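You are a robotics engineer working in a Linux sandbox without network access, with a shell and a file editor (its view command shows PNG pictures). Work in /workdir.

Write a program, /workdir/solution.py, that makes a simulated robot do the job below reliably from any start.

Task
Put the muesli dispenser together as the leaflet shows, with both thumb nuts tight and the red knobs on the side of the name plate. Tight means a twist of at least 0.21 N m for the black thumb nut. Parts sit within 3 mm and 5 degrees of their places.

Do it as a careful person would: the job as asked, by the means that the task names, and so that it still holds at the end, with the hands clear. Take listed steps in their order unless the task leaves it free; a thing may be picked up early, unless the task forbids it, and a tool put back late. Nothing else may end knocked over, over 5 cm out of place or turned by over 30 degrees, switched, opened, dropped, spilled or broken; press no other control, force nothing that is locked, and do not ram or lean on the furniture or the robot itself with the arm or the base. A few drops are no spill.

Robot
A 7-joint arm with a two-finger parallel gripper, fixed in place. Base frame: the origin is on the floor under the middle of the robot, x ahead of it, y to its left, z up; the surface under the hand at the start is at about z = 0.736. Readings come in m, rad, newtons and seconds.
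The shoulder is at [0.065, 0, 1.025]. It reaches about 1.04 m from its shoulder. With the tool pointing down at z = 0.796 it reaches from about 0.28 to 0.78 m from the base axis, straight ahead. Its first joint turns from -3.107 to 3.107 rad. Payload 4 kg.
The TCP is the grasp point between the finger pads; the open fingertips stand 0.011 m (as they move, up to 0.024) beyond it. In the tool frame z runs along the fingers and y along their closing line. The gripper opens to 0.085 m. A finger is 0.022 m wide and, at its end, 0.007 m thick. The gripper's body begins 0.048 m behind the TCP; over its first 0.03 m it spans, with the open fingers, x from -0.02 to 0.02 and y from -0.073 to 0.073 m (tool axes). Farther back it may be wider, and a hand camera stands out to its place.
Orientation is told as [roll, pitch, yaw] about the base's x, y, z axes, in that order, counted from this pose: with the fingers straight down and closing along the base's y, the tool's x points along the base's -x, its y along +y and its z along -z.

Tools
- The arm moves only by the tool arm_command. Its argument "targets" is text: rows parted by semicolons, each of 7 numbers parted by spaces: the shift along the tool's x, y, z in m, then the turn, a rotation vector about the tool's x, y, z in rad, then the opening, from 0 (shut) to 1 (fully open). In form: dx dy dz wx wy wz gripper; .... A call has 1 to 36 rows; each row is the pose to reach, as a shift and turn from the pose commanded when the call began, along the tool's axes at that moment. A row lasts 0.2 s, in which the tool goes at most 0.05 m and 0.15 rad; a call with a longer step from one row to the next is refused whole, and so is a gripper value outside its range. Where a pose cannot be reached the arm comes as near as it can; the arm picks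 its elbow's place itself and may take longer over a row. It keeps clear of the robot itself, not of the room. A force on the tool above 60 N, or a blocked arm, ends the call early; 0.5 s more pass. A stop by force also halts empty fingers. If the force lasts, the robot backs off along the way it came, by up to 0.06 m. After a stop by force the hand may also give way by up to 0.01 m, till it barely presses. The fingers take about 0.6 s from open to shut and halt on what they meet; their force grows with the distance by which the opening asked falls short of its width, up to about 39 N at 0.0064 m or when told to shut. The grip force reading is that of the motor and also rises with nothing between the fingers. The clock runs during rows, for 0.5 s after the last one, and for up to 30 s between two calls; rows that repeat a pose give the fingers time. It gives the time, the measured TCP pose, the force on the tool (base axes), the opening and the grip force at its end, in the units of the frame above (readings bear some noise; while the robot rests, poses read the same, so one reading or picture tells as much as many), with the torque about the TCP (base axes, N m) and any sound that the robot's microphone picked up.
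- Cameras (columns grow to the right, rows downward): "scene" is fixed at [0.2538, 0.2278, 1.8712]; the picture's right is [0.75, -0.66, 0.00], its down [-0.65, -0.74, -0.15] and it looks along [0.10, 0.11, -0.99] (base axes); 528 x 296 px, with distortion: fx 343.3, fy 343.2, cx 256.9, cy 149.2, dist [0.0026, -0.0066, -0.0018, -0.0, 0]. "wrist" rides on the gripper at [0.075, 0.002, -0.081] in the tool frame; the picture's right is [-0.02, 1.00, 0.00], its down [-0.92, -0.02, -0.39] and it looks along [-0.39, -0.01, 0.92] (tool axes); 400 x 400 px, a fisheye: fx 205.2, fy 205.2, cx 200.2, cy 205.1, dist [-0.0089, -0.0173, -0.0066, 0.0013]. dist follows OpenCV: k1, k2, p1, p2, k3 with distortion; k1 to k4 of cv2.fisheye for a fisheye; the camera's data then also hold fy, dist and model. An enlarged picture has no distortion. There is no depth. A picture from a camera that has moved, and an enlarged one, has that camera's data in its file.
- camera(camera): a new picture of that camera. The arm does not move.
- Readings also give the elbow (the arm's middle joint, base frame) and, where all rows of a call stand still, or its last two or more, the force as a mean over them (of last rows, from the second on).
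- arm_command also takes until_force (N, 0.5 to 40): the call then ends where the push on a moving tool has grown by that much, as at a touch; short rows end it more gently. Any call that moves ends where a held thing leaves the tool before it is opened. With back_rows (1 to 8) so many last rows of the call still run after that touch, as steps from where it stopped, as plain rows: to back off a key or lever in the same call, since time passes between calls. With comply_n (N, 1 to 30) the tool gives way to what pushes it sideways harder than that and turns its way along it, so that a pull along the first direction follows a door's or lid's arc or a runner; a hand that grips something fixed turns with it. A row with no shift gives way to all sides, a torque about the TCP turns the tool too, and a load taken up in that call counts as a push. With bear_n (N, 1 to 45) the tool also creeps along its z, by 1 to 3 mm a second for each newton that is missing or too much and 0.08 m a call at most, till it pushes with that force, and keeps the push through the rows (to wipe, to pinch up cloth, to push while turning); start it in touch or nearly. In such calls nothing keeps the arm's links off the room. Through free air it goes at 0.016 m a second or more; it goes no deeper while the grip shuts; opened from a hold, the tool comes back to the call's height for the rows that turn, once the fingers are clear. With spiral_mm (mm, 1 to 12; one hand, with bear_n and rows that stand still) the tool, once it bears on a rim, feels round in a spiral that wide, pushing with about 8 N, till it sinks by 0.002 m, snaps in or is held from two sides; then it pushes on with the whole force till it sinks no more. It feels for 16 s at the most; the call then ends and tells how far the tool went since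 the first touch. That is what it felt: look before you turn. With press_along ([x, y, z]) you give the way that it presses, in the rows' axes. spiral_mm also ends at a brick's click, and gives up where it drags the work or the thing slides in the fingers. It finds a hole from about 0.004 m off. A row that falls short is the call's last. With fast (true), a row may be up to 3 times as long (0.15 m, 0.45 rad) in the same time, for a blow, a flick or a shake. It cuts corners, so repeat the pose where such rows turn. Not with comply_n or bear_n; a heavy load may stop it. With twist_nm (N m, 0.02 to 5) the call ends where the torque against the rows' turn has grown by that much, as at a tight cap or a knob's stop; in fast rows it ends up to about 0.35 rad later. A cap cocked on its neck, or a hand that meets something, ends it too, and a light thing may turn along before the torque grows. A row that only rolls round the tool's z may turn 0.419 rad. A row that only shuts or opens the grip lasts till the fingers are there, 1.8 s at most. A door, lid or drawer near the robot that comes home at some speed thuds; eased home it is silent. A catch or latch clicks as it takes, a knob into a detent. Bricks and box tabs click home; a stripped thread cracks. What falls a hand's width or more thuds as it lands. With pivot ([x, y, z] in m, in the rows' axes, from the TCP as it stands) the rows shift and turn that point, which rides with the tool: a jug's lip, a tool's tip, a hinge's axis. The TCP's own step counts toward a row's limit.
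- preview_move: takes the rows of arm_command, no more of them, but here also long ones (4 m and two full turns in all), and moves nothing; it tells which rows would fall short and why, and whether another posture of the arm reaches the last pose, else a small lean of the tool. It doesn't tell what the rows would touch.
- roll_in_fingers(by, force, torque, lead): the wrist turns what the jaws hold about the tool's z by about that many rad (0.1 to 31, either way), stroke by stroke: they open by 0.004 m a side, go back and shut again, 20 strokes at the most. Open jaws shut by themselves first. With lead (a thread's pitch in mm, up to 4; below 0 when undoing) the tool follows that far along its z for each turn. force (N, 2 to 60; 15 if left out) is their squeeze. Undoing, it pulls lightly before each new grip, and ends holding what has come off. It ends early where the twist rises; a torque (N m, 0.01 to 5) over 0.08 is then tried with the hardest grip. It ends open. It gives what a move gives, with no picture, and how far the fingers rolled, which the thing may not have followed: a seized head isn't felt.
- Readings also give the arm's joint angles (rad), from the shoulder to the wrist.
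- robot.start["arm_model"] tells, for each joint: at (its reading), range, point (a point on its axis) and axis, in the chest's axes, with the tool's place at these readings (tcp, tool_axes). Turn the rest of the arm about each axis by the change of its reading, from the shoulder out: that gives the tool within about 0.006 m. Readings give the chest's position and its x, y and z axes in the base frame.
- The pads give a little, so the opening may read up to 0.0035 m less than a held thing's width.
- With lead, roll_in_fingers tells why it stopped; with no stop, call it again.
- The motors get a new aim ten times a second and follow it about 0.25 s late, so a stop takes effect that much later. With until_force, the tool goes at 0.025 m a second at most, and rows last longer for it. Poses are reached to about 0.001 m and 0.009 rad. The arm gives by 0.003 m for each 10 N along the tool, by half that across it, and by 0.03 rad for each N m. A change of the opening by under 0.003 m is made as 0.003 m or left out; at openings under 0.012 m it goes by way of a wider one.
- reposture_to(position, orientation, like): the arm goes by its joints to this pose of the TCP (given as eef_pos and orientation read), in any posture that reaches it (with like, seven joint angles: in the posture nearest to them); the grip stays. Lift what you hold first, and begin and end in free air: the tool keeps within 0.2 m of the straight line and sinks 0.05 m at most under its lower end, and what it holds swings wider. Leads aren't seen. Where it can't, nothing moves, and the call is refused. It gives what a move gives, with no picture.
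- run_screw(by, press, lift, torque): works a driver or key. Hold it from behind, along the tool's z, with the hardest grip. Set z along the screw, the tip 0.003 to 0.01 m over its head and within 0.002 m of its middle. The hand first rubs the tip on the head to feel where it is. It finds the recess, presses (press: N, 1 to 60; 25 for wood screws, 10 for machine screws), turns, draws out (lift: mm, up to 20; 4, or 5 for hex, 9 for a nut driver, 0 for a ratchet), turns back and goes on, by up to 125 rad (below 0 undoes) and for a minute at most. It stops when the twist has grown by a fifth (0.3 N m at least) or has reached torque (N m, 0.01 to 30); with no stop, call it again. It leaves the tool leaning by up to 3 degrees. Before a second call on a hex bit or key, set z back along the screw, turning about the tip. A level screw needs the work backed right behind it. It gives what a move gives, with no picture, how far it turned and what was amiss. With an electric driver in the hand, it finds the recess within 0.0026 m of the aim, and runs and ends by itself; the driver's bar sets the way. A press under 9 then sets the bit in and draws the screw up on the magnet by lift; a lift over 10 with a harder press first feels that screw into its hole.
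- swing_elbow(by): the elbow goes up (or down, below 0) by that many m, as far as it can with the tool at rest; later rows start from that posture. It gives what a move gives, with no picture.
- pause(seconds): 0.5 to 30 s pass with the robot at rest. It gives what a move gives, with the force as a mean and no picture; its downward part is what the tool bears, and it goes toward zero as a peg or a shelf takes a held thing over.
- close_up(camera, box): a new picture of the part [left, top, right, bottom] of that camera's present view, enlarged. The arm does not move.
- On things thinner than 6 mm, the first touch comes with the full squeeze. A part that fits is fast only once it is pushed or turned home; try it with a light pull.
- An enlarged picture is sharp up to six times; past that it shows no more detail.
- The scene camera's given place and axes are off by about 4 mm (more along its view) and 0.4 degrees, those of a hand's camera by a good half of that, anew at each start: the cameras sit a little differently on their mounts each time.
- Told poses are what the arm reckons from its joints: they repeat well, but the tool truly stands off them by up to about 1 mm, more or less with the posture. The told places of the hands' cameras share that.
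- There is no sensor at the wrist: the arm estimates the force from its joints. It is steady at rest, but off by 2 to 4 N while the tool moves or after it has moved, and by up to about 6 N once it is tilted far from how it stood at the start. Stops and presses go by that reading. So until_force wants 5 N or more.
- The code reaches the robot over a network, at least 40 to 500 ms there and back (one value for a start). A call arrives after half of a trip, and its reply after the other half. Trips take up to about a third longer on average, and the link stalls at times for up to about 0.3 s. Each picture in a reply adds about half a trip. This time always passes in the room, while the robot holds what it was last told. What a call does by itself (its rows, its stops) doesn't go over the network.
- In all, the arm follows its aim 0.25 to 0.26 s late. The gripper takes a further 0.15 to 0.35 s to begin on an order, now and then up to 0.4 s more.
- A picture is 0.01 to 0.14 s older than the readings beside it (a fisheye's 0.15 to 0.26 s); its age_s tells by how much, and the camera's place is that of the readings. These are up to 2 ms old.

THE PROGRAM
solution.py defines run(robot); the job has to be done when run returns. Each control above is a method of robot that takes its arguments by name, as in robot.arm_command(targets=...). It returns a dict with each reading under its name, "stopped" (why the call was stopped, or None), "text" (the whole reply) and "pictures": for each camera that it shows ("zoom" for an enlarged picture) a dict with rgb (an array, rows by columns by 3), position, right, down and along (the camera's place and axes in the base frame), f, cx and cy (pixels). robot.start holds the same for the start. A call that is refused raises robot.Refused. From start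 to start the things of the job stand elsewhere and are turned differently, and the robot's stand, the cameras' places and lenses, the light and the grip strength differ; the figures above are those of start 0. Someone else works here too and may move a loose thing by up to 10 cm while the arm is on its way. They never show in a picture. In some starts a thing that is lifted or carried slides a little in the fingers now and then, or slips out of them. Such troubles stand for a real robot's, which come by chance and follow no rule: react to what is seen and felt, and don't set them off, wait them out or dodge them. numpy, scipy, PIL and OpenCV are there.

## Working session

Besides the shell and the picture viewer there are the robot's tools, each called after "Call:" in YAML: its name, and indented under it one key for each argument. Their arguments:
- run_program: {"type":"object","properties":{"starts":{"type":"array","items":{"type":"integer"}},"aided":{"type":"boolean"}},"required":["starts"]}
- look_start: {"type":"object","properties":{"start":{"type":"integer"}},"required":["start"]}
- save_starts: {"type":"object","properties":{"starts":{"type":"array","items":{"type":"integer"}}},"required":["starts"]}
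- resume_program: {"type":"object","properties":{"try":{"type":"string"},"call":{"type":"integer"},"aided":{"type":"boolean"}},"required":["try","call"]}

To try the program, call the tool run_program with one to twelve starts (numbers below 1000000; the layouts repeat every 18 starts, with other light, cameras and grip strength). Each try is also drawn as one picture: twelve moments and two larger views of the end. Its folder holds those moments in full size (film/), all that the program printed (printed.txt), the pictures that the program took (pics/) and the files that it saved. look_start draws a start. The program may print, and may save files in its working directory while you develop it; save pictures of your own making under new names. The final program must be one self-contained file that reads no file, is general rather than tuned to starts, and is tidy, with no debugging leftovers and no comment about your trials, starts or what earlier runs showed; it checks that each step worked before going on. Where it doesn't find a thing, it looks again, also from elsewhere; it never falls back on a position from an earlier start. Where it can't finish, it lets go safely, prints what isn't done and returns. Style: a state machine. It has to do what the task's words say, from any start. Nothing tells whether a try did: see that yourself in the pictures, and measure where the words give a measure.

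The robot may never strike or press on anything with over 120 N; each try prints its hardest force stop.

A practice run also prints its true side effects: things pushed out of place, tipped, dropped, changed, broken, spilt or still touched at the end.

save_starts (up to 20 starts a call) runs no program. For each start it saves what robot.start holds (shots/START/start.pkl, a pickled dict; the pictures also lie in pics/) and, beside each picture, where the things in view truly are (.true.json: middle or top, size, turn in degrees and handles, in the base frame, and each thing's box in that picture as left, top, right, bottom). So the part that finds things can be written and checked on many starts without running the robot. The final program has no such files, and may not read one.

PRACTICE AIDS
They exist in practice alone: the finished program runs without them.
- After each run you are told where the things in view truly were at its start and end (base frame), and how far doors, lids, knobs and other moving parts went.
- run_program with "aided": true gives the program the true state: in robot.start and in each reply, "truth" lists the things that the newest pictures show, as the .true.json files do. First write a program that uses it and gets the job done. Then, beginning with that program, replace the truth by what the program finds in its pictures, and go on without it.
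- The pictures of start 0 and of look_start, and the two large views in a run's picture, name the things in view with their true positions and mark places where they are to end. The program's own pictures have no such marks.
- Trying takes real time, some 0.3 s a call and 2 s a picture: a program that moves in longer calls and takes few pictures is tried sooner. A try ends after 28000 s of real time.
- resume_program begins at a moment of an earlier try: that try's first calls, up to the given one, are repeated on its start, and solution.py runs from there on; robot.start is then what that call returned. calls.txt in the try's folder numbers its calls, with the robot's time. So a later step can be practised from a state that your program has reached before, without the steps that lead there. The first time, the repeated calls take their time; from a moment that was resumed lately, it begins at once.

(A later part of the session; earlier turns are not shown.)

Call:
run_program:
  starts: [306,309,310,311,312,313,314,315,316,317,318,320]
  aided: true

```text
start 306: the program ran to its end; ended at 1566 s after 637 calls; force stops 0; side effects: none; picture: runs/035_start306/film.png
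truly, at the start (base frame, m): muesli dispenser base middle [0.434, 0.416, 0.81], turned -33.0 degrees; crumb pan middle [0.097, 0.465, 0.745], turned -49.0 degrees; wire grate middle [0.521, 0.098, 0.752], turned -58.0 degrees; dispenser deck middle [0.334, 0.282, 0.741], turned 160.0 degrees; portion chute middle [0.324, 0.624, 0.781], turned -127.0 degrees; paddle wheel middle [0.055, 0.697, 0.754], turned -166.0 degrees; muesli hopper middle [0.216, 0.684, 0.804], turned -48.0 degrees; muesli hopper lid middle [0.201, 0.55, 0.754], turned -2.0 degrees; portion chute middle [0.683, 0.059, 0.781], turned -175.0 degrees; paddle wheel middle [0.56, 0.211, 0.754], turned -144.0 degrees; muesli hopper middle [0.8, 0.356, 0.804], turned 71.0 degrees; muesli hopper lid middle [0.727, 0.189, 0.754], turned 24.0 degrees; black thumb nut middle [0.154, 0.764, 0.744], turned 10.0 degrees; black thumb nut middle [0.446, 0.047, 0.744], turned -69.0 degrees; muesli dispenser leaflet middle [0.627, 0.625, 0.871], turned -43.0 degrees
truly, at the end (base frame, m): muesli dispenser base middle [0.433, 0.416, 0.81], turned -33.0 degrees; crumb pan middle [0.433, 0.415, 0.759], turned 147.0 degrees; wire grate middle [0.433, 0.415, 0.77], turned -33.0 degrees; dispenser deck middle [0.433, 0.415, 0.87], turned 146.0 degrees; portion chute middle [0.481, 0.383, 0.892], turned 147.0 degrees; paddle wheel middle [0.473, 0.372, 0.901], turned -33.0 degrees; muesli hopper middle [0.387, 0.447, 0.994], turned -22.0 degrees; muesli hopper lid middle [0.386, 0.447, 1.072], turned -19.0 degrees; portion chute middle [0.385, 0.447, 0.892], turned 146.0 degrees; paddle wheel middle [0.378, 0.437, 0.901], turned -34.0 degrees; muesli hopper middle [0.482, 0.384, 0.994], turned 4.0 degrees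; muesli hopper lid middle [0.482, 0.384, 1.072], turned 56.0 degrees; black thumb nut middle [0.546, 0.341, 0.883], turned -112.0 degrees; black thumb nut middle [0.321, 0.49, 0.883], turned 168.0 degrees
approach: the chute is not where it was
The dispenser is put together.

start 309: the program ran to its end; ended at 1254 s after 620 calls; force stops 0; side effects: none; picture: runs/035_start309/film.png
truly, at the start (base frame, m): muesli dispenser base middle [0.636, 0.242, 0.819], turned -86.0 degrees; crumb pan middle [0.286, 0.353, 0.757], turned -66.0 degrees; wire grate middle [0.568, -0.138, 0.764], turned -57.0 degrees; dispenser deck middle [0.465, 0.116, 0.754], turned -78.0 degrees; portion chute middle [0.249, 0.616, 0.791], turned -79.0 degrees; paddle wheel middle [0.527, 0.494, 0.766], turned 39.0 degrees; muesli hopper middle [0.434, 0.697, 0.813], turned 120.0 degrees; muesli hopper lid middle [0.425, 0.428, 0.766], turned -61.0 degrees; portion chute middle [0.688, -0.244, 0.791], turned 43.0 degrees; paddle wheel middle [0.731, -0.145, 0.766], turned -33.0 degrees; muesli hopper middle [0.815, 0.105, 0.813], turned -50.0 degrees; muesli hopper lid middle [0.919, -0.181, 0.766], turned 179.0 degrees; black thumb nut middle [0.443, 0.569, 0.756], turned 117.0 degrees; black thumb nut middle [0.669, 0.01, 0.756], turned 68.0 degrees
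truly, at the end (base frame, m): muesli dispenser base middle [0.635, 0.243, 0.819], turned -86.0 degrees; crumb pan middle [0.636, 0.243, 0.771], turned -85.0 degrees; wire grate middle [0.636, 0.243, 0.781], turned -86.0 degrees; dispenser deck middle [0.636, 0.243, 0.877], turned -85.0 degrees; portion chute middle [0.64, 0.188, 0.898], turned -86.0 degrees; paddle wheel middle [0.619, 0.297, 0.906], turned -85.0 degrees; muesli hopper middle [0.64, 0.187, 0.994], turned 114.0 degrees; muesli hopper lid middle [0.632, 0.298, 1.068], turned -69.0 degrees; portion chute middle [0.632, 0.297, 0.898], turned 95.0 degrees; paddle wheel middle [0.627, 0.186, 0.906], turned -86.0 degrees; muesli hopper middle [0.631, 0.298, 0.994], turned -33.0 degrees; muesli hopper lid middle [0.64, 0.187, 1.068], turned -144.0 degrees; black thumb nut middle [0.645, 0.115, 0.889], turned -70.0 degrees; black thumb nut middle [0.625, 0.37, 0.889], turned -44.0 degrees
approach: the wheel is not where it was
lift: stopped in row 6: the held thing left the tool; the commanded pose is now the measured one
The dispenser is put together.

start 310: the program ran to its end; ended at 1741 s after 721 calls; force stops 0; side effects: none; picture: runs/035_start310/film.png
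truly, at the start (base frame, m): muesli dispenser base middle [0.46, -0.241, 0.816], turned -97.0 degrees; crumb pan middle [0.354, 0.087, 0.754], turned -109.0 degrees; wire grate middle [0.261, -0.562, 0.761], turned -99.0 degrees; dispenser deck middle [0.307, -0.195, 0.751], turned 78.0 degrees; portion chute middle [0.607, -0.19, 0.788], turned -176.0 degrees; paddle wheel middle [0.509, 0.279, 0.763], turned -169.0 degrees; muesli hopper middle [0.667, 0.062, 0.81], turned -14.0 degrees; muesli hopper lid middle [0.498, 0.029, 0.763], turned 71.0 degrees; portion chute middle [0.595, -0.347, 0.788], turned 138.0 degrees; paddle wheel middle [0.397, -0.606, 0.763], turned -97.0 degrees; muesli hopper middle [0.456, -0.722, 0.81], turned 61.0 degrees; muesli hopper lid middle [0.425, -0.472, 0.763], turned -105.0 degrees; black thumb nut middle [0.613, -0.064, 0.753], turned -6.0 degrees; black thumb nut middle [0.554, -0.518, 0.753], turned -136.0 degrees
truly, at the end (base frame, m): muesli dispenser base middle [0.459, -0.241, 0.816], turned -97.0 degrees; crumb pan middle [0.46, -0.242, 0.768], turned 83.0 degrees; wire grate middle [0.46, -0.241, 0.778], turned -96.0 degrees; dispenser deck middle [0.46, -0.241, 0.874], turned 83.0 degrees; portion chute middle [0.466, -0.187, 0.895], turned -97.0 degrees; paddle wheel middle [0.44, -0.295, 0.903], turned -97.0 degrees; muesli hopper middle [0.467, -0.188, 0.991], turned -17.0 degrees; muesli hopper lid middle [0.468, -0.188, 1.065], turned 43.0 degrees; portion chute middle [0.453, -0.296, 0.895], turned 83.0 degrees; paddle wheel middle [0.453, -0.186, 0.903], turned -97.0 degrees; muesli hopper middle [0.453, -0.296, 0.991], turned 20.0 degrees; muesli hopper lid middle [0.454, -0.296, 1.065], turned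 -97.0 degrees; black thumb nut middle [0.475, -0.114, 0.886], turned -89.0 degrees; black thumb nut middle [0.444, -0.368, 0.886], turned 159.0 degrees
bring: stopped in row 8: the held thing left the tool; the commanded pose is now the measured one
The dispenser is put together.

start 311: the program ran to its end; ended at 1282 s after 578 calls; force stops 0; side effects: none; picture: runs/035_start311/film.png
truly, at the start (base frame, m): muesli dispenser base middle [0.512, 0.026, 0.809], turned -86.0 degrees; crumb pan middle [0.276, 0.331, 0.747], turned 105.0 degrees; wire grate middle [0.412, -0.406, 0.754], turned 95.0 degrees; dispenser deck middle [0.359, -0.002, 0.743], turned -79.0 degrees; portion chute middle [0.544, 0.361, 0.781], turned 154.0 degrees; paddle wheel middle [0.4, 0.402, 0.756], turned 168.0 degrees; muesli hopper middle [0.678, 0.42, 0.803], turned -132.0 degrees; muesli hopper lid middle [0.43, 0.265, 0.756], turned -78.0 degrees; portion chute middle [0.658, -0.053, 0.781], turned -176.0 degrees; paddle wheel middle [0.518, -0.382, 0.756], turned 0.0 degrees; muesli hopper middle [0.655, -0.364, 0.803], turned 16.0 degrees; muesli hopper lid middle [0.586, -0.227, 0.756], turned -71.0 degrees; black thumb nut middle [0.6, 0.182, 0.746], turned 9.0 degrees; black thumb nut middle [0.723, -0.223, 0.746], turned -176.0 degrees
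truly, at the end (base frame, m): muesli dispenser base middle [0.511, 0.026, 0.809], turned -86.0 degrees; crumb pan middle [0.511, 0.026, 0.76], turned -86.0 degrees; wire grate middle [0.51, 0.027, 0.771], turned 94.0 degrees; dispenser deck middle [0.512, 0.025, 0.867], turned -85.0 degrees; portion chute middle [0.508, 0.08, 0.888], turned 94.0 degrees; paddle wheel middle [0.502, -0.031, 0.896], turned -86.0 degrees; muesli hopper middle [0.515, -0.03, 0.984], turned -128.0 degrees; muesli hopper lid middle [0.507, 0.08, 1.059], turned -102.0 degrees; portion chute middle [0.516, -0.03, 0.888], turned -85.0 degrees; paddle wheel middle [0.495, 0.079, 0.896], turned -86.0 degrees; muesli hopper middle [0.508, 0.08, 0.984], turned 9.0 degrees; muesli hopper lid middle [0.516, -0.03, 1.059], turned -65.0 degrees; black thumb nut middle [0.502, 0.154, 0.879], turned 155.0 degrees; black thumb nut middle [0.521, -0.102, 0.879], turned -57.0 degrees
The dispenser is put together.

start 312: the program ran to its end; ended at 1737 s after 870 calls; force stops 0; side effects: none; picture: runs/035_start312/film.png
truly, at the start (base frame, m): muesli dispenser base middle [0.487, 0.25, 0.819], turned -62.0 degrees; crumb pan middle [0.145, 0.415, 0.757], turned -56.0 degrees; wire grate middle [0.634, -0.143, 0.763], turned -45.0 degrees; dispenser deck middle [0.358, 0.12, 0.753], turned -45.0 degrees; portion chute middle [0.585, 0.377, 0.791], turned 67.0 degrees; paddle wheel middle [0.544, 0.457, 0.766], turned 122.0 degrees; muesli hopper middle [0.393, 0.573, 0.813], turned -56.0 degrees; muesli hopper lid middle [0.316, 0.457, 0.765], turned -50.0 degrees; portion chute middle [0.824, -0.172, 0.791], turned -125.0 degrees; paddle wheel middle [0.728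, 0.22, 0.766], turned -107.0 degrees; muesli hopper middle [0.873, -0.012, 0.813], turned -122.0 degrees; muesli hopper lid middle [0.601, 0.044, 0.765], turned -44.0 degrees; black thumb nut middle [0.184, 0.526, 0.756], turned 148.0 degrees; black thumb nut middle [0.505, -0.064, 0.756], turned 170.0 degrees
truly, at the end (base frame, m): muesli dispenser base middle [0.486, 0.25, 0.819], turned -62.0 degrees; crumb pan middle [0.487, 0.249, 0.77], turned -62.0 degrees; wire grate middle [0.485, 0.25, 0.781], turned -62.0 degrees; dispenser deck middle [0.486, 0.25, 0.876], turned -62.0 degrees; portion chute middle [0.461, 0.299, 0.897], turned 118.0 degrees; paddle wheel middle [0.499, 0.195, 0.906], turned -63.0 degrees; muesli hopper middle [0.46, 0.299, 0.994], turned -25.0 degrees; muesli hopper lid middle [0.46, 0.299, 1.068], turned -67.0 degrees; portion chute middle [0.512, 0.201, 0.897], turned -63.0 degrees; paddle wheel middle [0.45, 0.293, 0.906], turned -62.0 degrees; muesli hopper middle [0.511, 0.2, 0.994], turned 123.0 degrees; muesli hopper lid middle [0.512, 0.201, 1.068], turned -11.0 degrees; black thumb nut middle [0.546, 0.136, 0.889], turned 142.0 degrees; black thumb nut middle [0.426, 0.363, 0.889], turned -67.0 degrees
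bring: stopped in row 15: the held thing left the tool; the commanded pose is now the measured one
set_down: stopped in row 7: the held thing left the tool; the commanded pose is now the measured one
approach: stopped in row 11: the arm was blocked (forearm on something outside); the commanded pose is now the measured one
approach: stopped in row 10: the arm was blocked (forearm on something outside); the commanded pose is now the measured one
approach: stopped in row 10: the arm was blocked (forearm on something outside); the commanded pose is now the measured one
look_about: the arm fell short
lift: stopped in row 7: the held thing left the tool; the commanded pose is now the measured one
The dispenser is put together.

start 313: the program ran to its end; ended at 1329 s after 663 calls; force stops 0; side effects: none; picture: runs/035_start313/film.png
truly, at the start (base frame, m): muesli dispenser base middle [0.475, -0.234, 0.801], turned 80.0 degrees; crumb pan middle [0.347, 0.096, 0.741], turned -100.0 degrees; wire grate middle [0.275, -0.458, 0.748], turned -89.0 degrees; dispenser deck middle [0.321, -0.196, 0.738], turned -100.0 degrees; portion chute middle [0.67, -0.033, 0.775], turned -22.0 degrees; paddle wheel middle [0.477, 0.206, 0.75], turned 75.0 degrees; muesli hopper middle [0.743, 0.065, 0.796], turned 45.0 degrees; muesli hopper lid middle [0.554, 0.06, 0.75], turned -102.0 degrees; portion chute middle [0.578, -0.471, 0.775], turned 179.0 degrees; paddle wheel middle [0.359, -0.649, 0.75], turned 3.0 degrees; muesli hopper middle [0.539, -0.636, 0.796], turned 131.0 degrees; muesli hopper lid middle [0.422, -0.482, 0.75], turned -102.0 degrees; black thumb nut middle [0.716, 0.177, 0.74], turned 178.0 degrees; black thumb nut middle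 [0.68, -0.527, 0.74], turned 173.0 degrees; muesli dispenser leaflet middle [0.783, -0.281, 0.875], turned -99.0 degrees
truly, at the end (base frame, m): muesli dispenser base middle [0.475, -0.233, 0.801], turned 80.0 degrees; crumb pan middle [0.475, -0.233, 0.754], turned 80.0 degrees; wire grate middle [0.474, -0.233, 0.764], turned 80.0 degrees; dispenser deck middle [0.475, -0.233, 0.858], turned -100.0 degrees; portion chute middle [0.484, -0.18, 0.878], turned -99.0 degrees; paddle wheel middle [0.478, -0.288, 0.886], turned 81.0 degrees; muesli hopper middle [0.465, -0.286, 0.972], turned 50.0 degrees; muesli hopper lid middle [0.485, -0.181, 1.044], turned -147.0 degrees; portion chute middle [0.465, -0.286, 0.878], turned -99.0 degrees; paddle wheel middle [0.497, -0.183, 0.886], turned 81.0 degrees; muesli hopper middle [0.485, -0.181, 0.972], turned 134.0 degrees; muesli hopper lid middle [0.466, -0.286, 1.044], turned -92.0 degrees; black thumb nut middle [0.453, -0.356, 0.87], turned -16.0 degrees; black thumb nut middle [0.496, -0.11, 0.87], turned 88.0 degrees
The dispenser is put together.

start 314: the program ran to its end; ended at 1522 s after 694 calls; force stops 0; side effects: none; picture: runs/035_start314/film.png
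truly, at the start (base frame, m): muesli dispenser base middle [0.522, 0.229, 0.809], turned -45.0 degrees; crumb pan middle [0.233, 0.308, 0.748], turned -43.0 degrees; wire grate middle [0.615, -0.05, 0.755], turned 102.0 degrees; dispenser deck middle [0.4, 0.105, 0.745], turned 138.0 degrees; portion chute middle [0.632, 0.35, 0.782], turned 100.0 degrees; paddle wheel middle [0.235, 0.483, 0.757], turned -49.0 degrees; muesli hopper middle [0.266, 0.626, 0.803], turned -128.0 degrees; muesli hopper lid middle [0.386, 0.457, 0.757], turned -39.0 degrees; portion chute middle [0.703, 0.226, 0.782], turned -73.0 degrees; paddle wheel middle [0.754, -0.196, 0.757], turned 85.0 degrees; muesli hopper middle [0.928, -0.05, 0.803], turned -33.0 degrees; muesli hopper lid middle [0.79, 0.09, 0.757], turned -63.0 degrees; black thumb nut middle [0.481, 0.625, 0.748], turned -139.0 degrees; black thumb nut middle [0.745, -0.02, 0.748], turned -90.0 degrees
truly, at the end (base frame, m): muesli dispenser base middle [0.521, 0.229, 0.809], turned -45.0 degrees; crumb pan middle [0.521, 0.229, 0.762], turned 135.0 degrees; wire grate middle [0.521, 0.229, 0.772], turned 136.0 degrees; dispenser deck middle [0.521, 0.229, 0.866], turned 135.0 degrees; portion chute middle [0.56, 0.19, 0.886], turned 135.0 degrees; paddle wheel middle [0.474, 0.257, 0.895], turned -44.0 degrees; muesli hopper middle [0.484, 0.266, 0.981], turned -129.0 degrees; muesli hopper lid middle [0.483, 0.266, 1.054], turned -65.0 degrees; portion chute middle [0.483, 0.266, 0.886], turned -45.0 degrees; paddle wheel middle [0.55, 0.181, 0.895], turned -45.0 degrees; muesli hopper middle [0.559, 0.189, 0.981], turned -1.0 degrees; muesli hopper lid middle [0.56, 0.19, 1.054], turned -52.0 degrees; black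 thumb nut middle [0.611, 0.14, 0.878], turned -178.0 degrees; black thumb nut middle [0.432, 0.317, 0.878], turned -58.0 degrees
approach: the pan is not where it was
approach: the grate is not where it was
The dispenser is put together.

start 315: the program ran to its end; ended at 1448 s after 584 calls; force stops 0; side effects: none; picture: runs/035_start315/film.png
truly, at the start (base frame, m): muesli dispenser base middle [0.551, 0.161, 0.814], turned -74.0 degrees; crumb pan middle [0.311, 0.406, 0.75], turned -79.0 degrees; wire grate middle [0.499, -0.266, 0.756], turned 150.0 degrees; dispenser deck middle [0.375, 0.012, 0.746], turned 109.0 degrees; portion chute middle [0.692, 0.159, 0.785], turned 39.0 degrees; paddle wheel middle [0.478, 0.545, 0.759], turned -80.0 degrees; muesli hopper middle [0.62, 0.495, 0.808], turned 138.0 degrees; muesli hopper lid middle [0.484, 0.38, 0.758], turned -74.0 degrees; portion chute middle [0.681, -0.082, 0.785], turned -76.0 degrees; paddle wheel middle [0.669, -0.331, 0.759], turned -176.0 degrees; muesli hopper middle [0.79, -0.195, 0.808], turned 138.0 degrees; muesli hopper lid middle [0.561, -0.073, 0.758], turned -71.0 degrees; black thumb nut middle [0.327, 0.634, 0.749], turned -59.0 degrees; black thumb nut middle [0.738, -0.055, 0.749], turned -44.0 degrees
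truly, at the end (base frame, m): muesli dispenser base middle [0.551, 0.161, 0.814], turned -74.0 degrees; crumb pan middle [0.552, 0.16, 0.763], turned -74.0 degrees; wire grate middle [0.551, 0.161, 0.774], turned 106.0 degrees; dispenser deck middle [0.551, 0.16, 0.874], turned 106.0 degrees; portion chute middle [0.567, 0.106, 0.896], turned 107.0 degrees; paddle wheel middle [0.522, 0.212, 0.905], turned -73.0 degrees; muesli hopper middle [0.535, 0.215, 0.996], turned 155.0 degrees; muesli hopper lid middle [0.567, 0.106, 1.073], turned -116.0 degrees; portion chute middle [0.535, 0.215, 0.896], turned -73.0 degrees; paddle wheel middle [0.554, 0.101, 0.904], turned -73.0 degrees; muesli hopper middle [0.567, 0.106, 0.996], turned 170.0 degrees; muesli hopper lid middle [0.535, 0.216, 1.073], turned -51.0 degrees; black thumb nut middle [0.514, 0.289, 0.887], turned -100.0 degrees; black thumb nut middle [0.589, 0.033, 0.887], turned 110.0 degrees
The dispenser is put together.

start 316: the program ran to its end; ended at 1693 s after 669 calls; force stops 0; side effects: none; picture: runs/035_start316/film.png
truly, at the start (base frame, m): muesli dispenser base middle [0.593, 0.107, 0.82], turned -78.0 degrees; crumb pan middle [0.388, 0.394, 0.757], turned -91.0 degrees; wire grate middle [0.474, -0.24, 0.764], turned 98.0 degrees; dispenser deck middle [0.446, 0.04, 0.753], turned -95.0 degrees; portion chute middle [0.725, 0.164, 0.792], turned -79.0 degrees; paddle wheel middle [0.396, 0.606, 0.766], turned 135.0 degrees; muesli hopper middle [0.618, 0.558, 0.814], turned 93.0 degrees; muesli hopper lid middle [0.62, 0.414, 0.766], turned -122.0 degrees; portion chute middle [0.743, -0.101, 0.792], turned 70.0 degrees; paddle wheel middle [0.647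, -0.259, 0.766], turned 122.0 degrees; muesli hopper middle [0.802, -0.259, 0.814], turned 26.0 degrees; muesli hopper lid middle [0.629, -0.118, 0.766], turned -97.0 degrees; black thumb nut middle [0.275, 0.523, 0.756], turned -77.0 degrees; black thumb nut middle [0.694, -0.192, 0.756], turned -136.0 degrees
truly, at the end (base frame, m): muesli dispenser base middle [0.593, 0.107, 0.82], turned -78.0 degrees; crumb pan middle [0.593, 0.107, 0.771], turned -79.0 degrees; wire grate middle [0.593, 0.108, 0.781], turned 101.0 degrees; dispenser deck middle [0.593, 0.107, 0.878], turned -79.0 degrees; portion chute middle [0.582, 0.162, 0.9], turned -78.0 degrees; paddle wheel middle [0.591, 0.05, 0.908], turned -79.0 degrees; muesli hopper middle [0.582, 0.162, 0.998], turned 91.0 degrees; muesli hopper lid middle [0.604, 0.052, 1.073], turned -170.0 degrees; portion chute middle [0.604, 0.052, 0.9], turned 101.0 degrees; paddle wheel middle [0.569, 0.159, 0.908], turned -78.0 degrees; muesli hopper middle [0.604, 0.053, 0.998], turned 65.0 degrees; muesli hopper lid middle [0.583, 0.162, 1.073], turned -57.0 degrees; black thumb nut middle [0.567, 0.234, 0.891], turned 101.0 degrees; black thumb nut middle [0.619, -0.02, 0.891], turned 76.0 degrees
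bring: stopped in row 7: the held thing left the tool; the commanded pose is now the measured one
align: stopped in row 7: the held thing left the tool; the commanded pose is now the measured one
grasp: the fingers missed
bring: stopped in row 6: the held thing left the tool; the commanded pose is now the measured one
The dispenser is put together.

start 317: the program ran to its end; ended at 1456 s after 653 calls; force stops 0; side effects: none; picture: runs/035_start317/film.png
truly, at the start (base frame, m): muesli dispenser base middle [0.575, 0.112, 0.802], turned -62.0 degrees; crumb pan middle [0.304, 0.278, 0.741], turned -65.0 degrees; wire grate middle [0.577, -0.237, 0.748], turned -61.0 degrees; dispenser deck middle [0.46, 0.039, 0.738], turned -67.0 degrees; portion chute middle [0.358, 0.459, 0.775], turned 178.0 degrees; paddle wheel middle [0.489, 0.639, 0.75], turned 17.0 degrees; muesli hopper middle [0.529, 0.444, 0.796], turned 90.0 degrees; muesli hopper lid middle [0.426, 0.306, 0.75], turned -64.0 degrees; portion chute middle [0.694, 0.189, 0.775], turned -81.0 degrees; paddle wheel middle [0.842, -0.184, 0.75], turned 111.0 degrees; muesli hopper middle [0.979, -0.093, 0.796], turned -10.0 degrees; muesli hopper lid middle [0.686, -0.066, 0.75], turned -180.0 degrees; black thumb nut middle [0.304, 0.54, 0.74], turned -55.0 degrees; black thumb nut middle [0.745, -0.217, 0.74], turned -10.0 degrees
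truly, at the end (base frame, m): muesli dispenser base middle [0.574, 0.111, 0.802], turned -62.0 degrees; crumb pan middle [0.574, 0.111, 0.754], turned 118.0 degrees; wire grate middle [0.573, 0.112, 0.765], turned -62.0 degrees; dispenser deck middle [0.574, 0.111, 0.859], turned -63.0 degrees; portion chute middle [0.599, 0.063, 0.879], turned 117.0 degrees; paddle wheel middle [0.589, 0.057, 0.888], turned -63.0 degrees; muesli hopper middle [0.548, 0.159, 0.974], turned 72.0 degrees; muesli hopper lid middle [0.549, 0.159, 1.047], turned -94.0 degrees; portion chute middle [0.549, 0.159, 0.879], turned -62.0 degrees; paddle wheel middle [0.538, 0.152, 0.888], turned 118.0 degrees; muesli hopper middle [0.599, 0.062, 0.974], turned 42.0 degrees; muesli hopper lid middle [0.6, 0.062, 1.047], turned -166.0 degrees; black thumb nut middle [0.515, 0.223, 0.871], turned 46.0 degrees; black thumb nut middle [0.633, 0.0, 0.871], turned 89.0 degrees
set_down: stopped in row 30: the held thing left the tool; the commanded pose is now the measured one
approach: the lid is not where it was
The dispenser is put together.

start 318: the program ran to its end; ended at 1340 s after 651 calls; force stops 0; side effects: none; picture: runs/035_start318/film.png
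truly, at the start (base frame, m): muesli dispenser base middle [0.457, 0.333, 0.809], turned -47.0 degrees; crumb pan middle [0.126, 0.493, 0.746], turned -69.0 degrees; wire grate middle [0.472, 0.014, 0.753], turned -53.0 degrees; dispenser deck middle [0.297, 0.257, 0.742], turned -41.0 degrees; portion chute middle [0.283, 0.533, 0.781], turned 26.0 degrees; paddle wheel middle [0.286, 0.618, 0.755], turned 135.0 degrees; muesli hopper middle [0.388, 0.643, 0.803], turned 38.0 degrees; muesli hopper lid middle [0.138, 0.705, 0.755], turned 41.0 degrees; portion chute middle [0.724, 0.207, 0.781], turned -13.0 degrees; paddle wheel middle [0.657, -0.016, 0.755], turned 134.0 degrees; muesli hopper middle [0.79, 0.093, 0.803], turned -153.0 degrees; muesli hopper lid middle [0.608, 0.134, 0.755], turned 0.0 degrees; black thumb nut middle [0.434, 0.729, 0.745], turned 9.0 degrees; black thumb nut middle [0.676, -0.157, 0.745], turned 89.0 degrees
truly, at the end (base frame, m): muesli dispenser base middle [0.457, 0.332, 0.809], turned -47.0 degrees; crumb pan middle [0.457, 0.332, 0.759], turned 133.0 degrees; wire grate middle [0.457, 0.332, 0.77], turned 133.0 degrees; dispenser deck middle [0.457, 0.332, 0.868], turned -48.0 degrees; portion chute middle [0.418, 0.374, 0.89], turned -48.0 degrees; paddle wheel middle [0.485, 0.282, 0.898], turned -47.0 degrees; muesli hopper middle [0.419, 0.374, 0.989], turned -55.0 degrees; muesli hopper lid middle [0.496, 0.291, 1.065], turned -17.0 degrees; portion chute middle [0.495, 0.291, 0.89], turned -47.0 degrees; paddle wheel middle [0.409, 0.364, 0.898], turned -48.0 degrees; muesli hopper middle [0.495, 0.291, 0.989], turned -126.0 degrees; muesli hopper lid middle [0.418, 0.374, 1.065], turned 31.0 degrees; black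 thumb nut middle [0.546, 0.236, 0.881], turned 144.0 degrees; black thumb nut middle [0.368, 0.429, 0.881], turned -94.0 degrees
The dispenser is put together.

start 320: the program ran to its end; ended at 1477 s after 655 calls; force stops 0; side effects: none; picture: runs/035_start320/film.png
truly, at the start (base frame, m): muesli dispenser base middle [0.487, 0.348, 0.806], turned -47.0 degrees; crumb pan middle [0.138, 0.412, 0.745], turned 132.0 degrees; wire grate middle [0.529, -0.007, 0.751], turned -48.0 degrees; dispenser deck middle [0.349, 0.213, 0.741], turned -52.0 degrees; portion chute middle [0.177, 0.647, 0.778], turned 111.0 degrees; paddle wheel middle [0.214, 0.56, 0.753], turned -62.0 degrees; muesli hopper middle [0.398, 0.737, 0.8], turned -102.0 degrees; muesli hopper lid middle [0.296, 0.475, 0.753], turned -38.0 degrees; portion chute middle [0.72, 0.277, 0.778], turned -81.0 degrees; paddle wheel middle [0.747, 0.02, 0.753], turned 105.0 degrees; muesli hopper middle [0.852, 0.214, 0.8], turned 58.0 degrees; muesli hopper lid middle [0.641, 0.187, 0.753], turned -157.0 degrees; black thumb nut middle [0.529, 0.534, 0.744], turned 156.0 degrees; black thumb nut middle [0.624, 0.029, 0.744], turned 164.0 degrees; muesli dispenser leaflet middle [0.706, 0.545, 0.876], turned -46.0 degrees
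truly, at the end (base frame, m): muesli dispenser base middle [0.487, 0.348, 0.806], turned -47.0 degrees; crumb pan middle [0.487, 0.348, 0.758], turned -47.0 degrees; wire grate middle [0.487, 0.348, 0.768], turned 133.0 degrees; dispenser deck middle [0.486, 0.348, 0.863], turned -47.0 degrees; portion chute middle [0.449, 0.387, 0.883], turned 133.0 degrees; paddle wheel middle [0.44, 0.378, 0.892], turned -47.0 degrees; muesli hopper middle [0.45, 0.387, 0.979], turned -99.0 degrees; muesli hopper lid middle [0.45, 0.387, 1.052], turned -61.0 degrees; portion chute middle [0.524, 0.308, 0.883], turned -47.0 degrees; paddle wheel middle [0.515, 0.299, 0.892], turned -47.0 degrees; muesli hopper middle [0.523, 0.308, 0.979], turned 10.0 degrees; muesli hopper lid middle [0.524, 0.308, 1.052], turned -122.0 degrees; black thumb nut middle [0.574, 0.255, 0.875], turned -91.0 degrees; black thumb nut middle [0.4, 0.44, 0.875], turned 58.0 degrees
bring: stopped in row 9: the held thing left the tool; the commanded pose is now the measured one
grasp: the fingers missed
The dispenser is put together.
```

```bash
cd /workdir && n=$(grep -n "TROUBLE approach" runs/035_start312/log.txt | head -1 | cut -d: -f1) && sed -n "$((n-22)),$((n+95))p" runs/035_start312/log.txt | grep -v "== review\|== find_parts\|== choose\|== plan" | cut -c1-175
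```

```text
== grasp [right hopper] call 606 cpu 225
   c607 t1272 arm_ 10 [ 661.9 -180.2  806.3] F [1. 2. 0.] Tz 0.06 w76.5 g0 q3567 [-0.3  0.3  1.1  0.7]  
   c608 t1274 arm_ [ 662.3 -180.7  807.2] F [ 0.  2. -0.] Tz 0.05 w56.7 g34 q3567 [-0.3  0.3  1.1  0.7]  
== lift [right hopper] call 608 cpu 225
   c609 t1276 arm_ [ 662.  -180.2  867.6] F [ 1.  1. -1.] Tz 0.05 w56.7 g33 q3567 [-0.3  0.3  1.3  0.7]  
  fit_load136 hopper 0.87/353 moved [-1.5 -0.1  1.7] [ 0.6  0.2 -0. ] true [-1.2 -0.4  0.2] tilt 90/90.0 yaw -1.5 
== set_down [right hopper] call 612 cpu 225
   c613 t1282 arm_ [ 706.  -195.9  839.4] F [0. 0. 0.] Tz 0.01 w56.7 g33 q3567 [-0.5  0.4  1.4  1.7]  
  fit_load137 hopper 0.92/347 moved [-1.6 -0.1  1.8] [ 0.6  0.1 -0. ] true [-0.5 -0.5  0.4] tilt 90/89.9 yaw -0.8 
   c617 t1285 arm_ 8 [ 706.7 -195.7  812.4] F [ 2.  1. -1.] Tz 0.04 w56.7 g33 q3567 [-0.5  0.4  1.3  1.7]  
   c618 t1286 arm_ 8 [ 706.7 -195.8  808.3] F [ 2.  0. -1.] Tz 0.08 w56.7 g34 q3567 [-0.5  0.4  1.3  1.7]  
   c619 t1288 arm_ [ 706.7 -195.7  808.3] F [ 2.  0. -0.] Tz 0.09 w76.8 g0 q3567 [-0.5  0.4  1.3  1.7]  
   c620 t1290 arm_ [ 707.  -196.   858.5] F [ 2.  1. -1.] Tz -0.03 w76.8 g0 q3567 [-0.5  0.4  1.4  1.7]  
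== approach [right hopper] call 620 cpu 227
  grip hopper cost 0.00 w 2.8 polar [ -7. 604. 806. -60.  -7. -83.] ASIDE
   c621 t1298 arm_ [673.6 -46.9 958.8] F [ 2.  5. -0.] Tz -0.27 w76.8 g0 q3567 [ 0.3  0.6  1.5 -1.3]  
   c622 t1301 arm_ [659.3 -14.4 896. ] F [2. 4. 1.] Tz -0.29 w76.8 g0 q3567 [ 0.4  0.6  1.5 -2.1]  
   c623 t1303 arm_ [659.3 -14.3 896.1] F [2. 4. 1.] Tz -0.30 w21.3 g0 q3567 [ 0.4  0.6  1.5 -2.1]  
  fit_part138 hopper 0.89/774 moved [ 0.3 -2.4  1.9] [-0.1 -0.   0. ] true [-0.1  1.2 -0.3] tilt 90/90.0 yaw 0.1 
   c627 t1307 arm_ [676.1 -14.9 860.8] F [ 2.  2. -1.] Tz -0.47 w21.3 g0 q3567 [ 0.4  0.6  1.4 -2.1] STOP in row 11: the arm was blocked (forearm on something outside); the co
!! TROUBLE approach right hopper stopped in row 11: the arm was blocked (forearm on something outside); the commanded pose is now the measured one
== recover [right hopper] call 627 cpu 228
## NEWPLACE hopper [459. 308. 996.] yaw -43.0 tilt 4 call 628
   c628 t1311 arm_ 15 [680.5  42.6 874.5] F [3. 3. 1.] Tz -0.41 w21.3 g0 q3567 [ 0.4  0.5  1.6 -2.1]  EXTRA {'the forearm leant on something, up to 38 N': '', 'hardest press o
   c629 t1314 arm_ [ 652.2   46.  1156.1] F [ 3.  4. -1.] Tz -0.36 w21.3 g0 q3567 [ 0.5  0.6  1.9 -1.7]  EXTRA {'the forearm leant on something, up to 38 N': '', 'hardest pres
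   c630 t1316 repo [ 650.3   40.4 1168.5] F [ 4.  4. -1.] Tz -0.49 w21.3 g0 q3567 [ 0.   1.   2.  -1.8]  EXTRA {'hardest press of base, trunk or arm so far': '63 N', 'stops so
   c631 t1322 repo [ 508.5   30.3 1168.3] F [1. 2. 0.] Tz -0.05 w21.3 g0 q3567 [-0.   0.   1.4  0. ]  EXTRA {'hardest press of base, trunk or arm so far': '63 N', 'stops so fa
== look_about [right hopper] call 631 cpu 228
   c632 t1324 arm_ [ 564.9 -199.6 1139. ] F [0. 3. 2.] Tz -0.05 w21.3 g0 q3567 [ 0.2 -0.1  1.4  0.1]  EXTRA {'hardest press of base, trunk or arm so far': '63 N', 'stops so fa
   c634 t1326 arm_ [ 666.4 -129.4 1138.1] F [1. 3. 2.] Tz -0.21 w21.3 g0 q3567 [ 0.1 -0.1  1.5  0. ]  EXTRA {'hardest press of base, trunk or arm so far': '63 N', 'stops so fa
   c636 t1328 arm_ [ 601.9  -24.2 1138.6] F [ 1.  1. -0.] Tz 0.00 w21.3 g0 q3567 [ 0.1 -0.   1.4  0. ]  EXTRA {'hardest press of base, trunk or arm so far': '63 N', 'stops so 
== approach [right hopper] call 637 cpu 231
  grip hopper cost 0.10 w 2.8 polar [ -7. 606. 806. -60.  -7. -83.] ASIDE
   c638 t1336 arm_ [661.3 -12.5 894.5] F [3. 3. 1.] Tz -0.44 w21.3 g0 q3567 [ 0.6  0.4  1.4 -2. ]  EXTRA {'hardest press of base, trunk or arm so far': '63 N', 'stops so far':
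   c639 t1337 arm_ [661.3 -12.5 894.7] F [3. 3. 1.] Tz -0.46 w21.3 g0 q3567 [ 0.6  0.4  1.4 -2. ]  EXTRA {'hardest press of base, trunk or arm so far': '63 N', 'stops so far':
  fit_part139 hopper 0.89/775 moved [ 0.1 -0.2 -0.5] [ 0. -0.  0.] true [ 0.   0.7 -0.4] tilt 90/90.0 yaw 0.1 
   c643 t1341 arm_ [673.9 -14.1 883.2] F [ 2.  3. -2.] Tz -0.30 w21.3 g0 q3567 [ 0.7  0.4  1.4 -2. ] STOP in row 10: the arm was blocked (forearm on something outside); the co
!! TROUBLE approach right hopper stopped in row 10: the arm was blocked (forearm on something outside); the commanded pose is now the measured one
== recover [right hopper] call 643 cpu 232
   c644 t1345 arm_ 15 [676.8  44.1 891.8] F [4. 4. 0.] Tz -0.51 w21.3 g0 q3567 [ 0.6  0.4  1.6 -2. ]  EXTRA {'the forearm leant on something, up to 23 N': '', 'hardest press o
== look_about [right hopper] call 644 cpu 232
   c645 t1350 arm_ [ 565.5 -197.6 1133.8] F [ 2.  5. -0.] Tz -0.08 w21.3 g0 q3567 [ 0.2 -0.1  1.4  0. ]  EXTRA {'the forearm leant on something, up to 23 N': '', 'hardest pres
   c647 t1352 arm_ [ 666.5 -130.4 1138.2] F [4. 2. 1.] Tz -0.15 w21.3 g0 q3567 [ 0.1 -0.1  1.5  0. ]  EXTRA {'hardest press of base, trunk or arm so far': '63 N', 'stops so fa
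   c649 t1354 arm_ [ 601.8  -25.5 1138.1] F [1. 1. 1.] Tz -0.07 w21.3 g0 q3567 [ 0.1 -0.   1.4  0. ]  EXTRA {'hardest press of base, trunk or arm so far': '63 N', 'stops so fa
== approach [right hopper] call 650 cpu 236
  grip hopper cost 0.20 w 2.8 polar [ -7. 606. 806. -60.  -7. -83.] ASIDE
   c651 t1363 arm_ [662.1 -13.3 895.8] F [ 1.  4. -0.] Tz -0.25 w21.3 g0 q3567 [ 0.6  0.4  1.4 -2. ]  EXTRA {'hardest press of base, trunk or arm so far': '63 N', 'stops so fa
   c652 t1364 arm_ [662.1 -13.2 895.9] F [ 2.  4. -0.] Tz -0.27 w21.3 g0 q3567 [ 0.6  0.4  1.4 -2. ]  EXTRA {'hardest press of base, trunk or arm so far': '63 N', 'stops so fa
  fit_part140 hopper 0.90/779 moved [0.1 0.2 0.1] [ 0. -0.  0.] true [-0.2  0.7 -0.5] tilt 90/90.0 yaw 0.1 
   c656 t1368 arm_ [674.9 -15.1 879.2] F [4. 3. 0.] Tz -0.49 w21.3 g0 q3567 [ 0.6  0.4  1.4 -2. ] STOP in row 10: the arm was blocked (forearm on something outside); the comma
!! TROUBLE approach right hopper stopped in row 10: the arm was blocked (forearm on something outside); the commanded pose is now the measured one
== recover [right hopper] call 656 cpu 236
   c657 t1372 arm_ 15 [677.8  42.8 889.5] F [4. 3. 0.] Tz -0.54 w21.3 g0 q3567 [ 0.6  0.4  1.6 -2. ]  EXTRA {'the forearm leant on something, up to 26 N': '', 'hardest press o
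== look_about [right hopper] call 657 cpu 237
   c658 t1377 arm_ [ 566.4 -196.3 1132.7] F [2. 2. 0.] Tz -0.21 w21.3 g0 q3567 [ 0.1 -0.   1.4  0. ]  EXTRA {'the forearm leant on something, up to 27 N': '', 'hardest press o
!! TROUBLE look_about right hopper the arm fell short
== recover [right hopper] call 658 cpu 237
   c659 t1379 arm_ 15 [ 566.4 -196.4 1152.8] F [ 0.  0. -1.] Tz -0.04 w21.3 g0 q3567 [ 0.1 -0.   1.4  0. ]  EXTRA {'hardest press of base, trunk or arm so far': '63 N', 'stops
== survey [right hopper] call 659 cpu 237
   c660 t1385 arm_ [  61.6  599.2 1140.4] F [ 1.  1. -0.] Tz 0.10 w21.3 g0 q3567 [-0.4  0.3  1.5 -0.1]  EXTRA {'hardest press of base, trunk or arm so far': '63 N', 'stops so 
   c663 t1388 arm_ [ 286.9  555.4 1138.6] F [1. 3. 0.] Tz -0.05 w21.3 g0 q3567 [-0.3  0.2  1.5 -0.1]  EXTRA {'hardest press of base, trunk or arm so far': '63 N', 'stops so fa
   c666 t1391 arm_ [ 478.5  429.8 1138.5] F [1. 3. 1.] Tz 0.00 w21.3 g0 q3567 [-0.2  0.1  1.5 -0.1]  EXTRA {'hardest press of base, trunk or arm so far': '63 N', 'stops so far
   c669 t1394 arm_ [ 609.4  242.3 1138.8] F [ 1.  2. -0.] Tz -0.01 w21.3 g0 q3567 [-0.1  0.1  1.5 -0. ]  EXTRA {'hardest press of base, trunk or arm so far': '63 N', 'stops so
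   c672 t1396 arm_ [ 659.8   18.6 1138.6] F [ 3.  1. -0.] Tz -0.11 w21.3 g0 q3567 [-0.   0.   1.5 -0. ]  EXTRA {'hardest press of base, trunk or arm so far': '63 N', 'stops so
   c675 t1399 arm_ [ 623.3 -206.8 1138.1] F [1. 3. 1.] Tz -0.17 w21.3 g0 q3567 [ 0.1 -0.1  1.5  0. ]  EXTRA {'hardest press of base, trunk or arm so far': '63 N', 'stops so fa
   c678 t1402 arm_ [ 396.7  -97.2 1138.4] F [1. 1. 1.] Tz 0.01 w21.3 g0 q3567 [ 0.1 -0.   1.6  0. ]  EXTRA {'hardest press of base, trunk or arm so far': '63 N', 'stops so far
   c680 t1405 arm_ [ 392.6  106.7 1138.2] F [1. 0. 0.] Tz 0.13 w21.3 g0 q3567 [-0.2  0.   1.6 -0. ]  EXTRA {'hardest press of base, trunk or arm so far': '63 N', 'stops so far
   c682 t1407 arm_ [ 276.8  275.4 1139.1] F [3. 2. 0.] Tz -0.06 w21.3 g0 q3567 [-0.5  0.1  1.6 -0.1]  EXTRA {'hardest press of base, trunk or arm so far': '63 N', 'stops so fa
   c684 t1410 arm_ [  85.4  348.6 1137.7] F [ 1.  1. -2.] Tz 0.07 w21.3 g0 q3567 [-0.8  0.1  1.6 -0.1]  EXTRA {'hardest press of base, trunk or arm so far': '63 N', 'stops so 
== approach [right hopper] call 685 cpu 244
  grip hopper cost 0.30 w 2.8 polar [ -6. 605. 805. -60.  -7. -84.] ASIDE
   c686 t1425 arm_ [662.2  -4.4 896. ] F [3. 4. 0.] Tz -0.44 w21.3 g0 q3567 [ 0.1  0.8  1.6 -2.2]  EXTRA {'hardest press of base, trunk or arm so far': '63 N', 'stops so far':
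   c687 t1426 arm_ [662.3  -4.3 896.3] F [3. 4. 0.] Tz -0.44 w21.3 g0 q3567 [ 0.1  0.8  1.6 -2.2]  EXTRA {'hardest press of base, trunk or arm so far': '63 N', 'stops so far':
  fit_part141 hopper 0.90/771 moved [ 0.1 -0.3 -0.3] [-0. -0.  0.] true [ 0.1  0.5 -0.6] tilt 90/90.0 yaw 0.1 
## NEWPLACE hopper [460. 301. 994.] yaw -26.0 tilt 1 call 691
   c691 t1430 arm_ [662.5  -5.3 805.4] F [3. 4. 1.] Tz -0.51 w21.3 g0 q3567 [ 0.1  0.8  1.5 -2.3]  EXTRA {'hardest press of base, trunk or arm so far': '63 N', 'stops so far':
  fit_part142 hopper 0.81/1602 moved [ 0.  -0.1  0.1] [ 0. -0.  0.] true [ 0.2  0.5 -0.6] tilt 90/90.0 yaw 0.1 
== grasp [right hopper] call 694 cpu 247
   c695 t1434 arm_ 10 [661.8 -65.7 805.2] F [4. 4. 0.] Tz -0.54 w21.3 g0 q3567 [ 0.2  0.8  1.4 -2.3]  EXTRA {'hardest press of base, trunk or arm so far': '63 N', 'stops so fa
   c696 t1436 arm_ [661.9 -65.6 805. ] F [ 4.  4. -0.] Tz -0.46 w3.9 g32 q3567 [ 0.2  0.8  1.4 -2.3]  EXTRA {'hardest press of base, trunk or arm so far': '63 N', 'stops so fa
== lift [right hopper] call 696 cpu 247
   c697 t1438 arm_ [661.5 -64.9 864.9] F [ 3.  2. -3.] Tz -0.43 w3.9 g32 q3567 [ 0.2  0.8  1.4 -2.2]  EXTRA {'hardest press of base, trunk or arm so far': '63 N', 'stops so fa
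  fit_load143 hopper 0.82/601 moved [ 1.2 -2.1  1.1] [-1.3 -1.3 -0.8] true [-0.1  0.2 -1. ] tilt 89/88.6 yaw 5.7 
== set_down [right hopper] call 700 cpu 247
   c701 t1446 arm_ [ 706.9  -89.7 1072.7] F [ 0.  4. -1.] Tz -0.17 w3.9 g31 q3567 [-0.4  0.9  1.4  0.6]  EXTRA {'hardest press of base, trunk or arm so far': '63 N', 'stops so
   c702 t1452 arm_ [ 730.2 -103.7  916.3] F [2. 3. 1.] Tz -0.32 w3.9 g32 q3567 [-0.6  1.   1.   1.8]  EXTRA {'hardest press of base, trunk or arm so far': '63 N', 'stops so fa
  fit_load144 hopper 0.95/589 moved [ 1.3 -2.1  1. ] [-1.3 -1.2 -0.7] true [ 0.2 -1.3  0.2] tilt 0/0.5 yaw 3.1 
   c706 t1455 arm_ 8 [ 731.1 -102.8  891.3] F [1. 2. 0.] Tz -0.25 w3.9 g32 q3567 [-0.6  1.   0.9  1.7]  EXTRA {'hardest press of base, trunk or arm so far': '63 N', 'stops so 
   c707 t1456 arm_ 8 [ 731.1 -103.5  887.5] F [1. 2. 2.] Tz -0.21 w3.9 g32 q3567 [-0.6  1.1  0.9  1.7]  EXTRA {'hardest press of base, trunk or arm so far': '63 N', 'stops so 
   c708 t1458 arm_ [ 731.3 -103.3  886.5] F [2. 2. 1.] Tz -0.17 w20.7 g0 q3567 [-0.6  1.1  0.9  1.7]  EXTRA {'hardest press of base, trunk or arm so far': '63 N', 'stops so fa
   c709 t1460 arm_ [ 731.5 -104.6  937. ] F [ 2.  4. -0.] Tz -0.38 w20.7 g0 q3567 [-0.6  1.   1.   1.8]  EXTRA {'hardest press of base, trunk or arm so far': '63 N', 'stops so
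== approach [right hopper] call 709 cpu 247
  grip hopper cost 0.00 w 2.8 polar [ -8. 665. 877.   0.   0.  -7.] 
   c710 t1466 arm_ [ 708.   -95.1 1026.5] F [ 1.  0. -2.] Tz -0.01 w20.7 g0 q3567 [-0.3  0.3  1.8 -0.2]  EXTRA {'hardest press of base, trunk or arm so far': '63 N', 'stops so
   c711 t1467 arm_ [ 708.   -95.1 1026.7] F [ 2.  0. -2.] Tz -0.02 w20.7 g0 q3567 [-0.3  0.3  1.8 -0.2]  EXTRA {'hardest press of base, trunk or arm so far': '63 N', 'stops so
  fit_part145 hopper 0.74/1240 moved [-1.2  0.4  0. ] [ 0.  -0.   0.8] true [-0.4  0.1 -0.4] tilt 0/0.0 yaw 3.8 
   c715 t1470 arm_ [715.6 -95.4 937. ] F [0. 2. 1.] Tz 0.11 w20.7 g0 q3567 [-0.4  0.3  1.5 -0.2]  EXTRA {'hardest press of base, trunk or arm so far': '63 N', 'stops so far': 
  fit_part146 hopper 0.75/2263 moved [-0.2 -0.1  0.1] [ 0.  -0.   0.6] true [-0.6  0.1 -0.3] tilt 0/0.0 yaw 4.4 
== grasp [right hopper] call 718 cpu 249
   c719 t1474 arm_ 10 [715.8 -94.8 876.7] F [2. 1. 0.] Tz 0.03 w20.7 g0 q3567 [-0.4  0.3  1.4 -0.2]  EXTRA {'hardest press of base, trunk or arm so far': '63 N', 'stops so far
   c720 t1476 arm_ [715.7 -94.9 877. ] F [2. 1. 1.] Tz 0.04 w4.5 g32 q3567 [-0.4  0.3  1.4 -0.2]  EXTRA {'hardest press of base, trunk or arm so far': '63 N', 'stops so far': 
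== lift [right hopper] call 720 cpu 249
```

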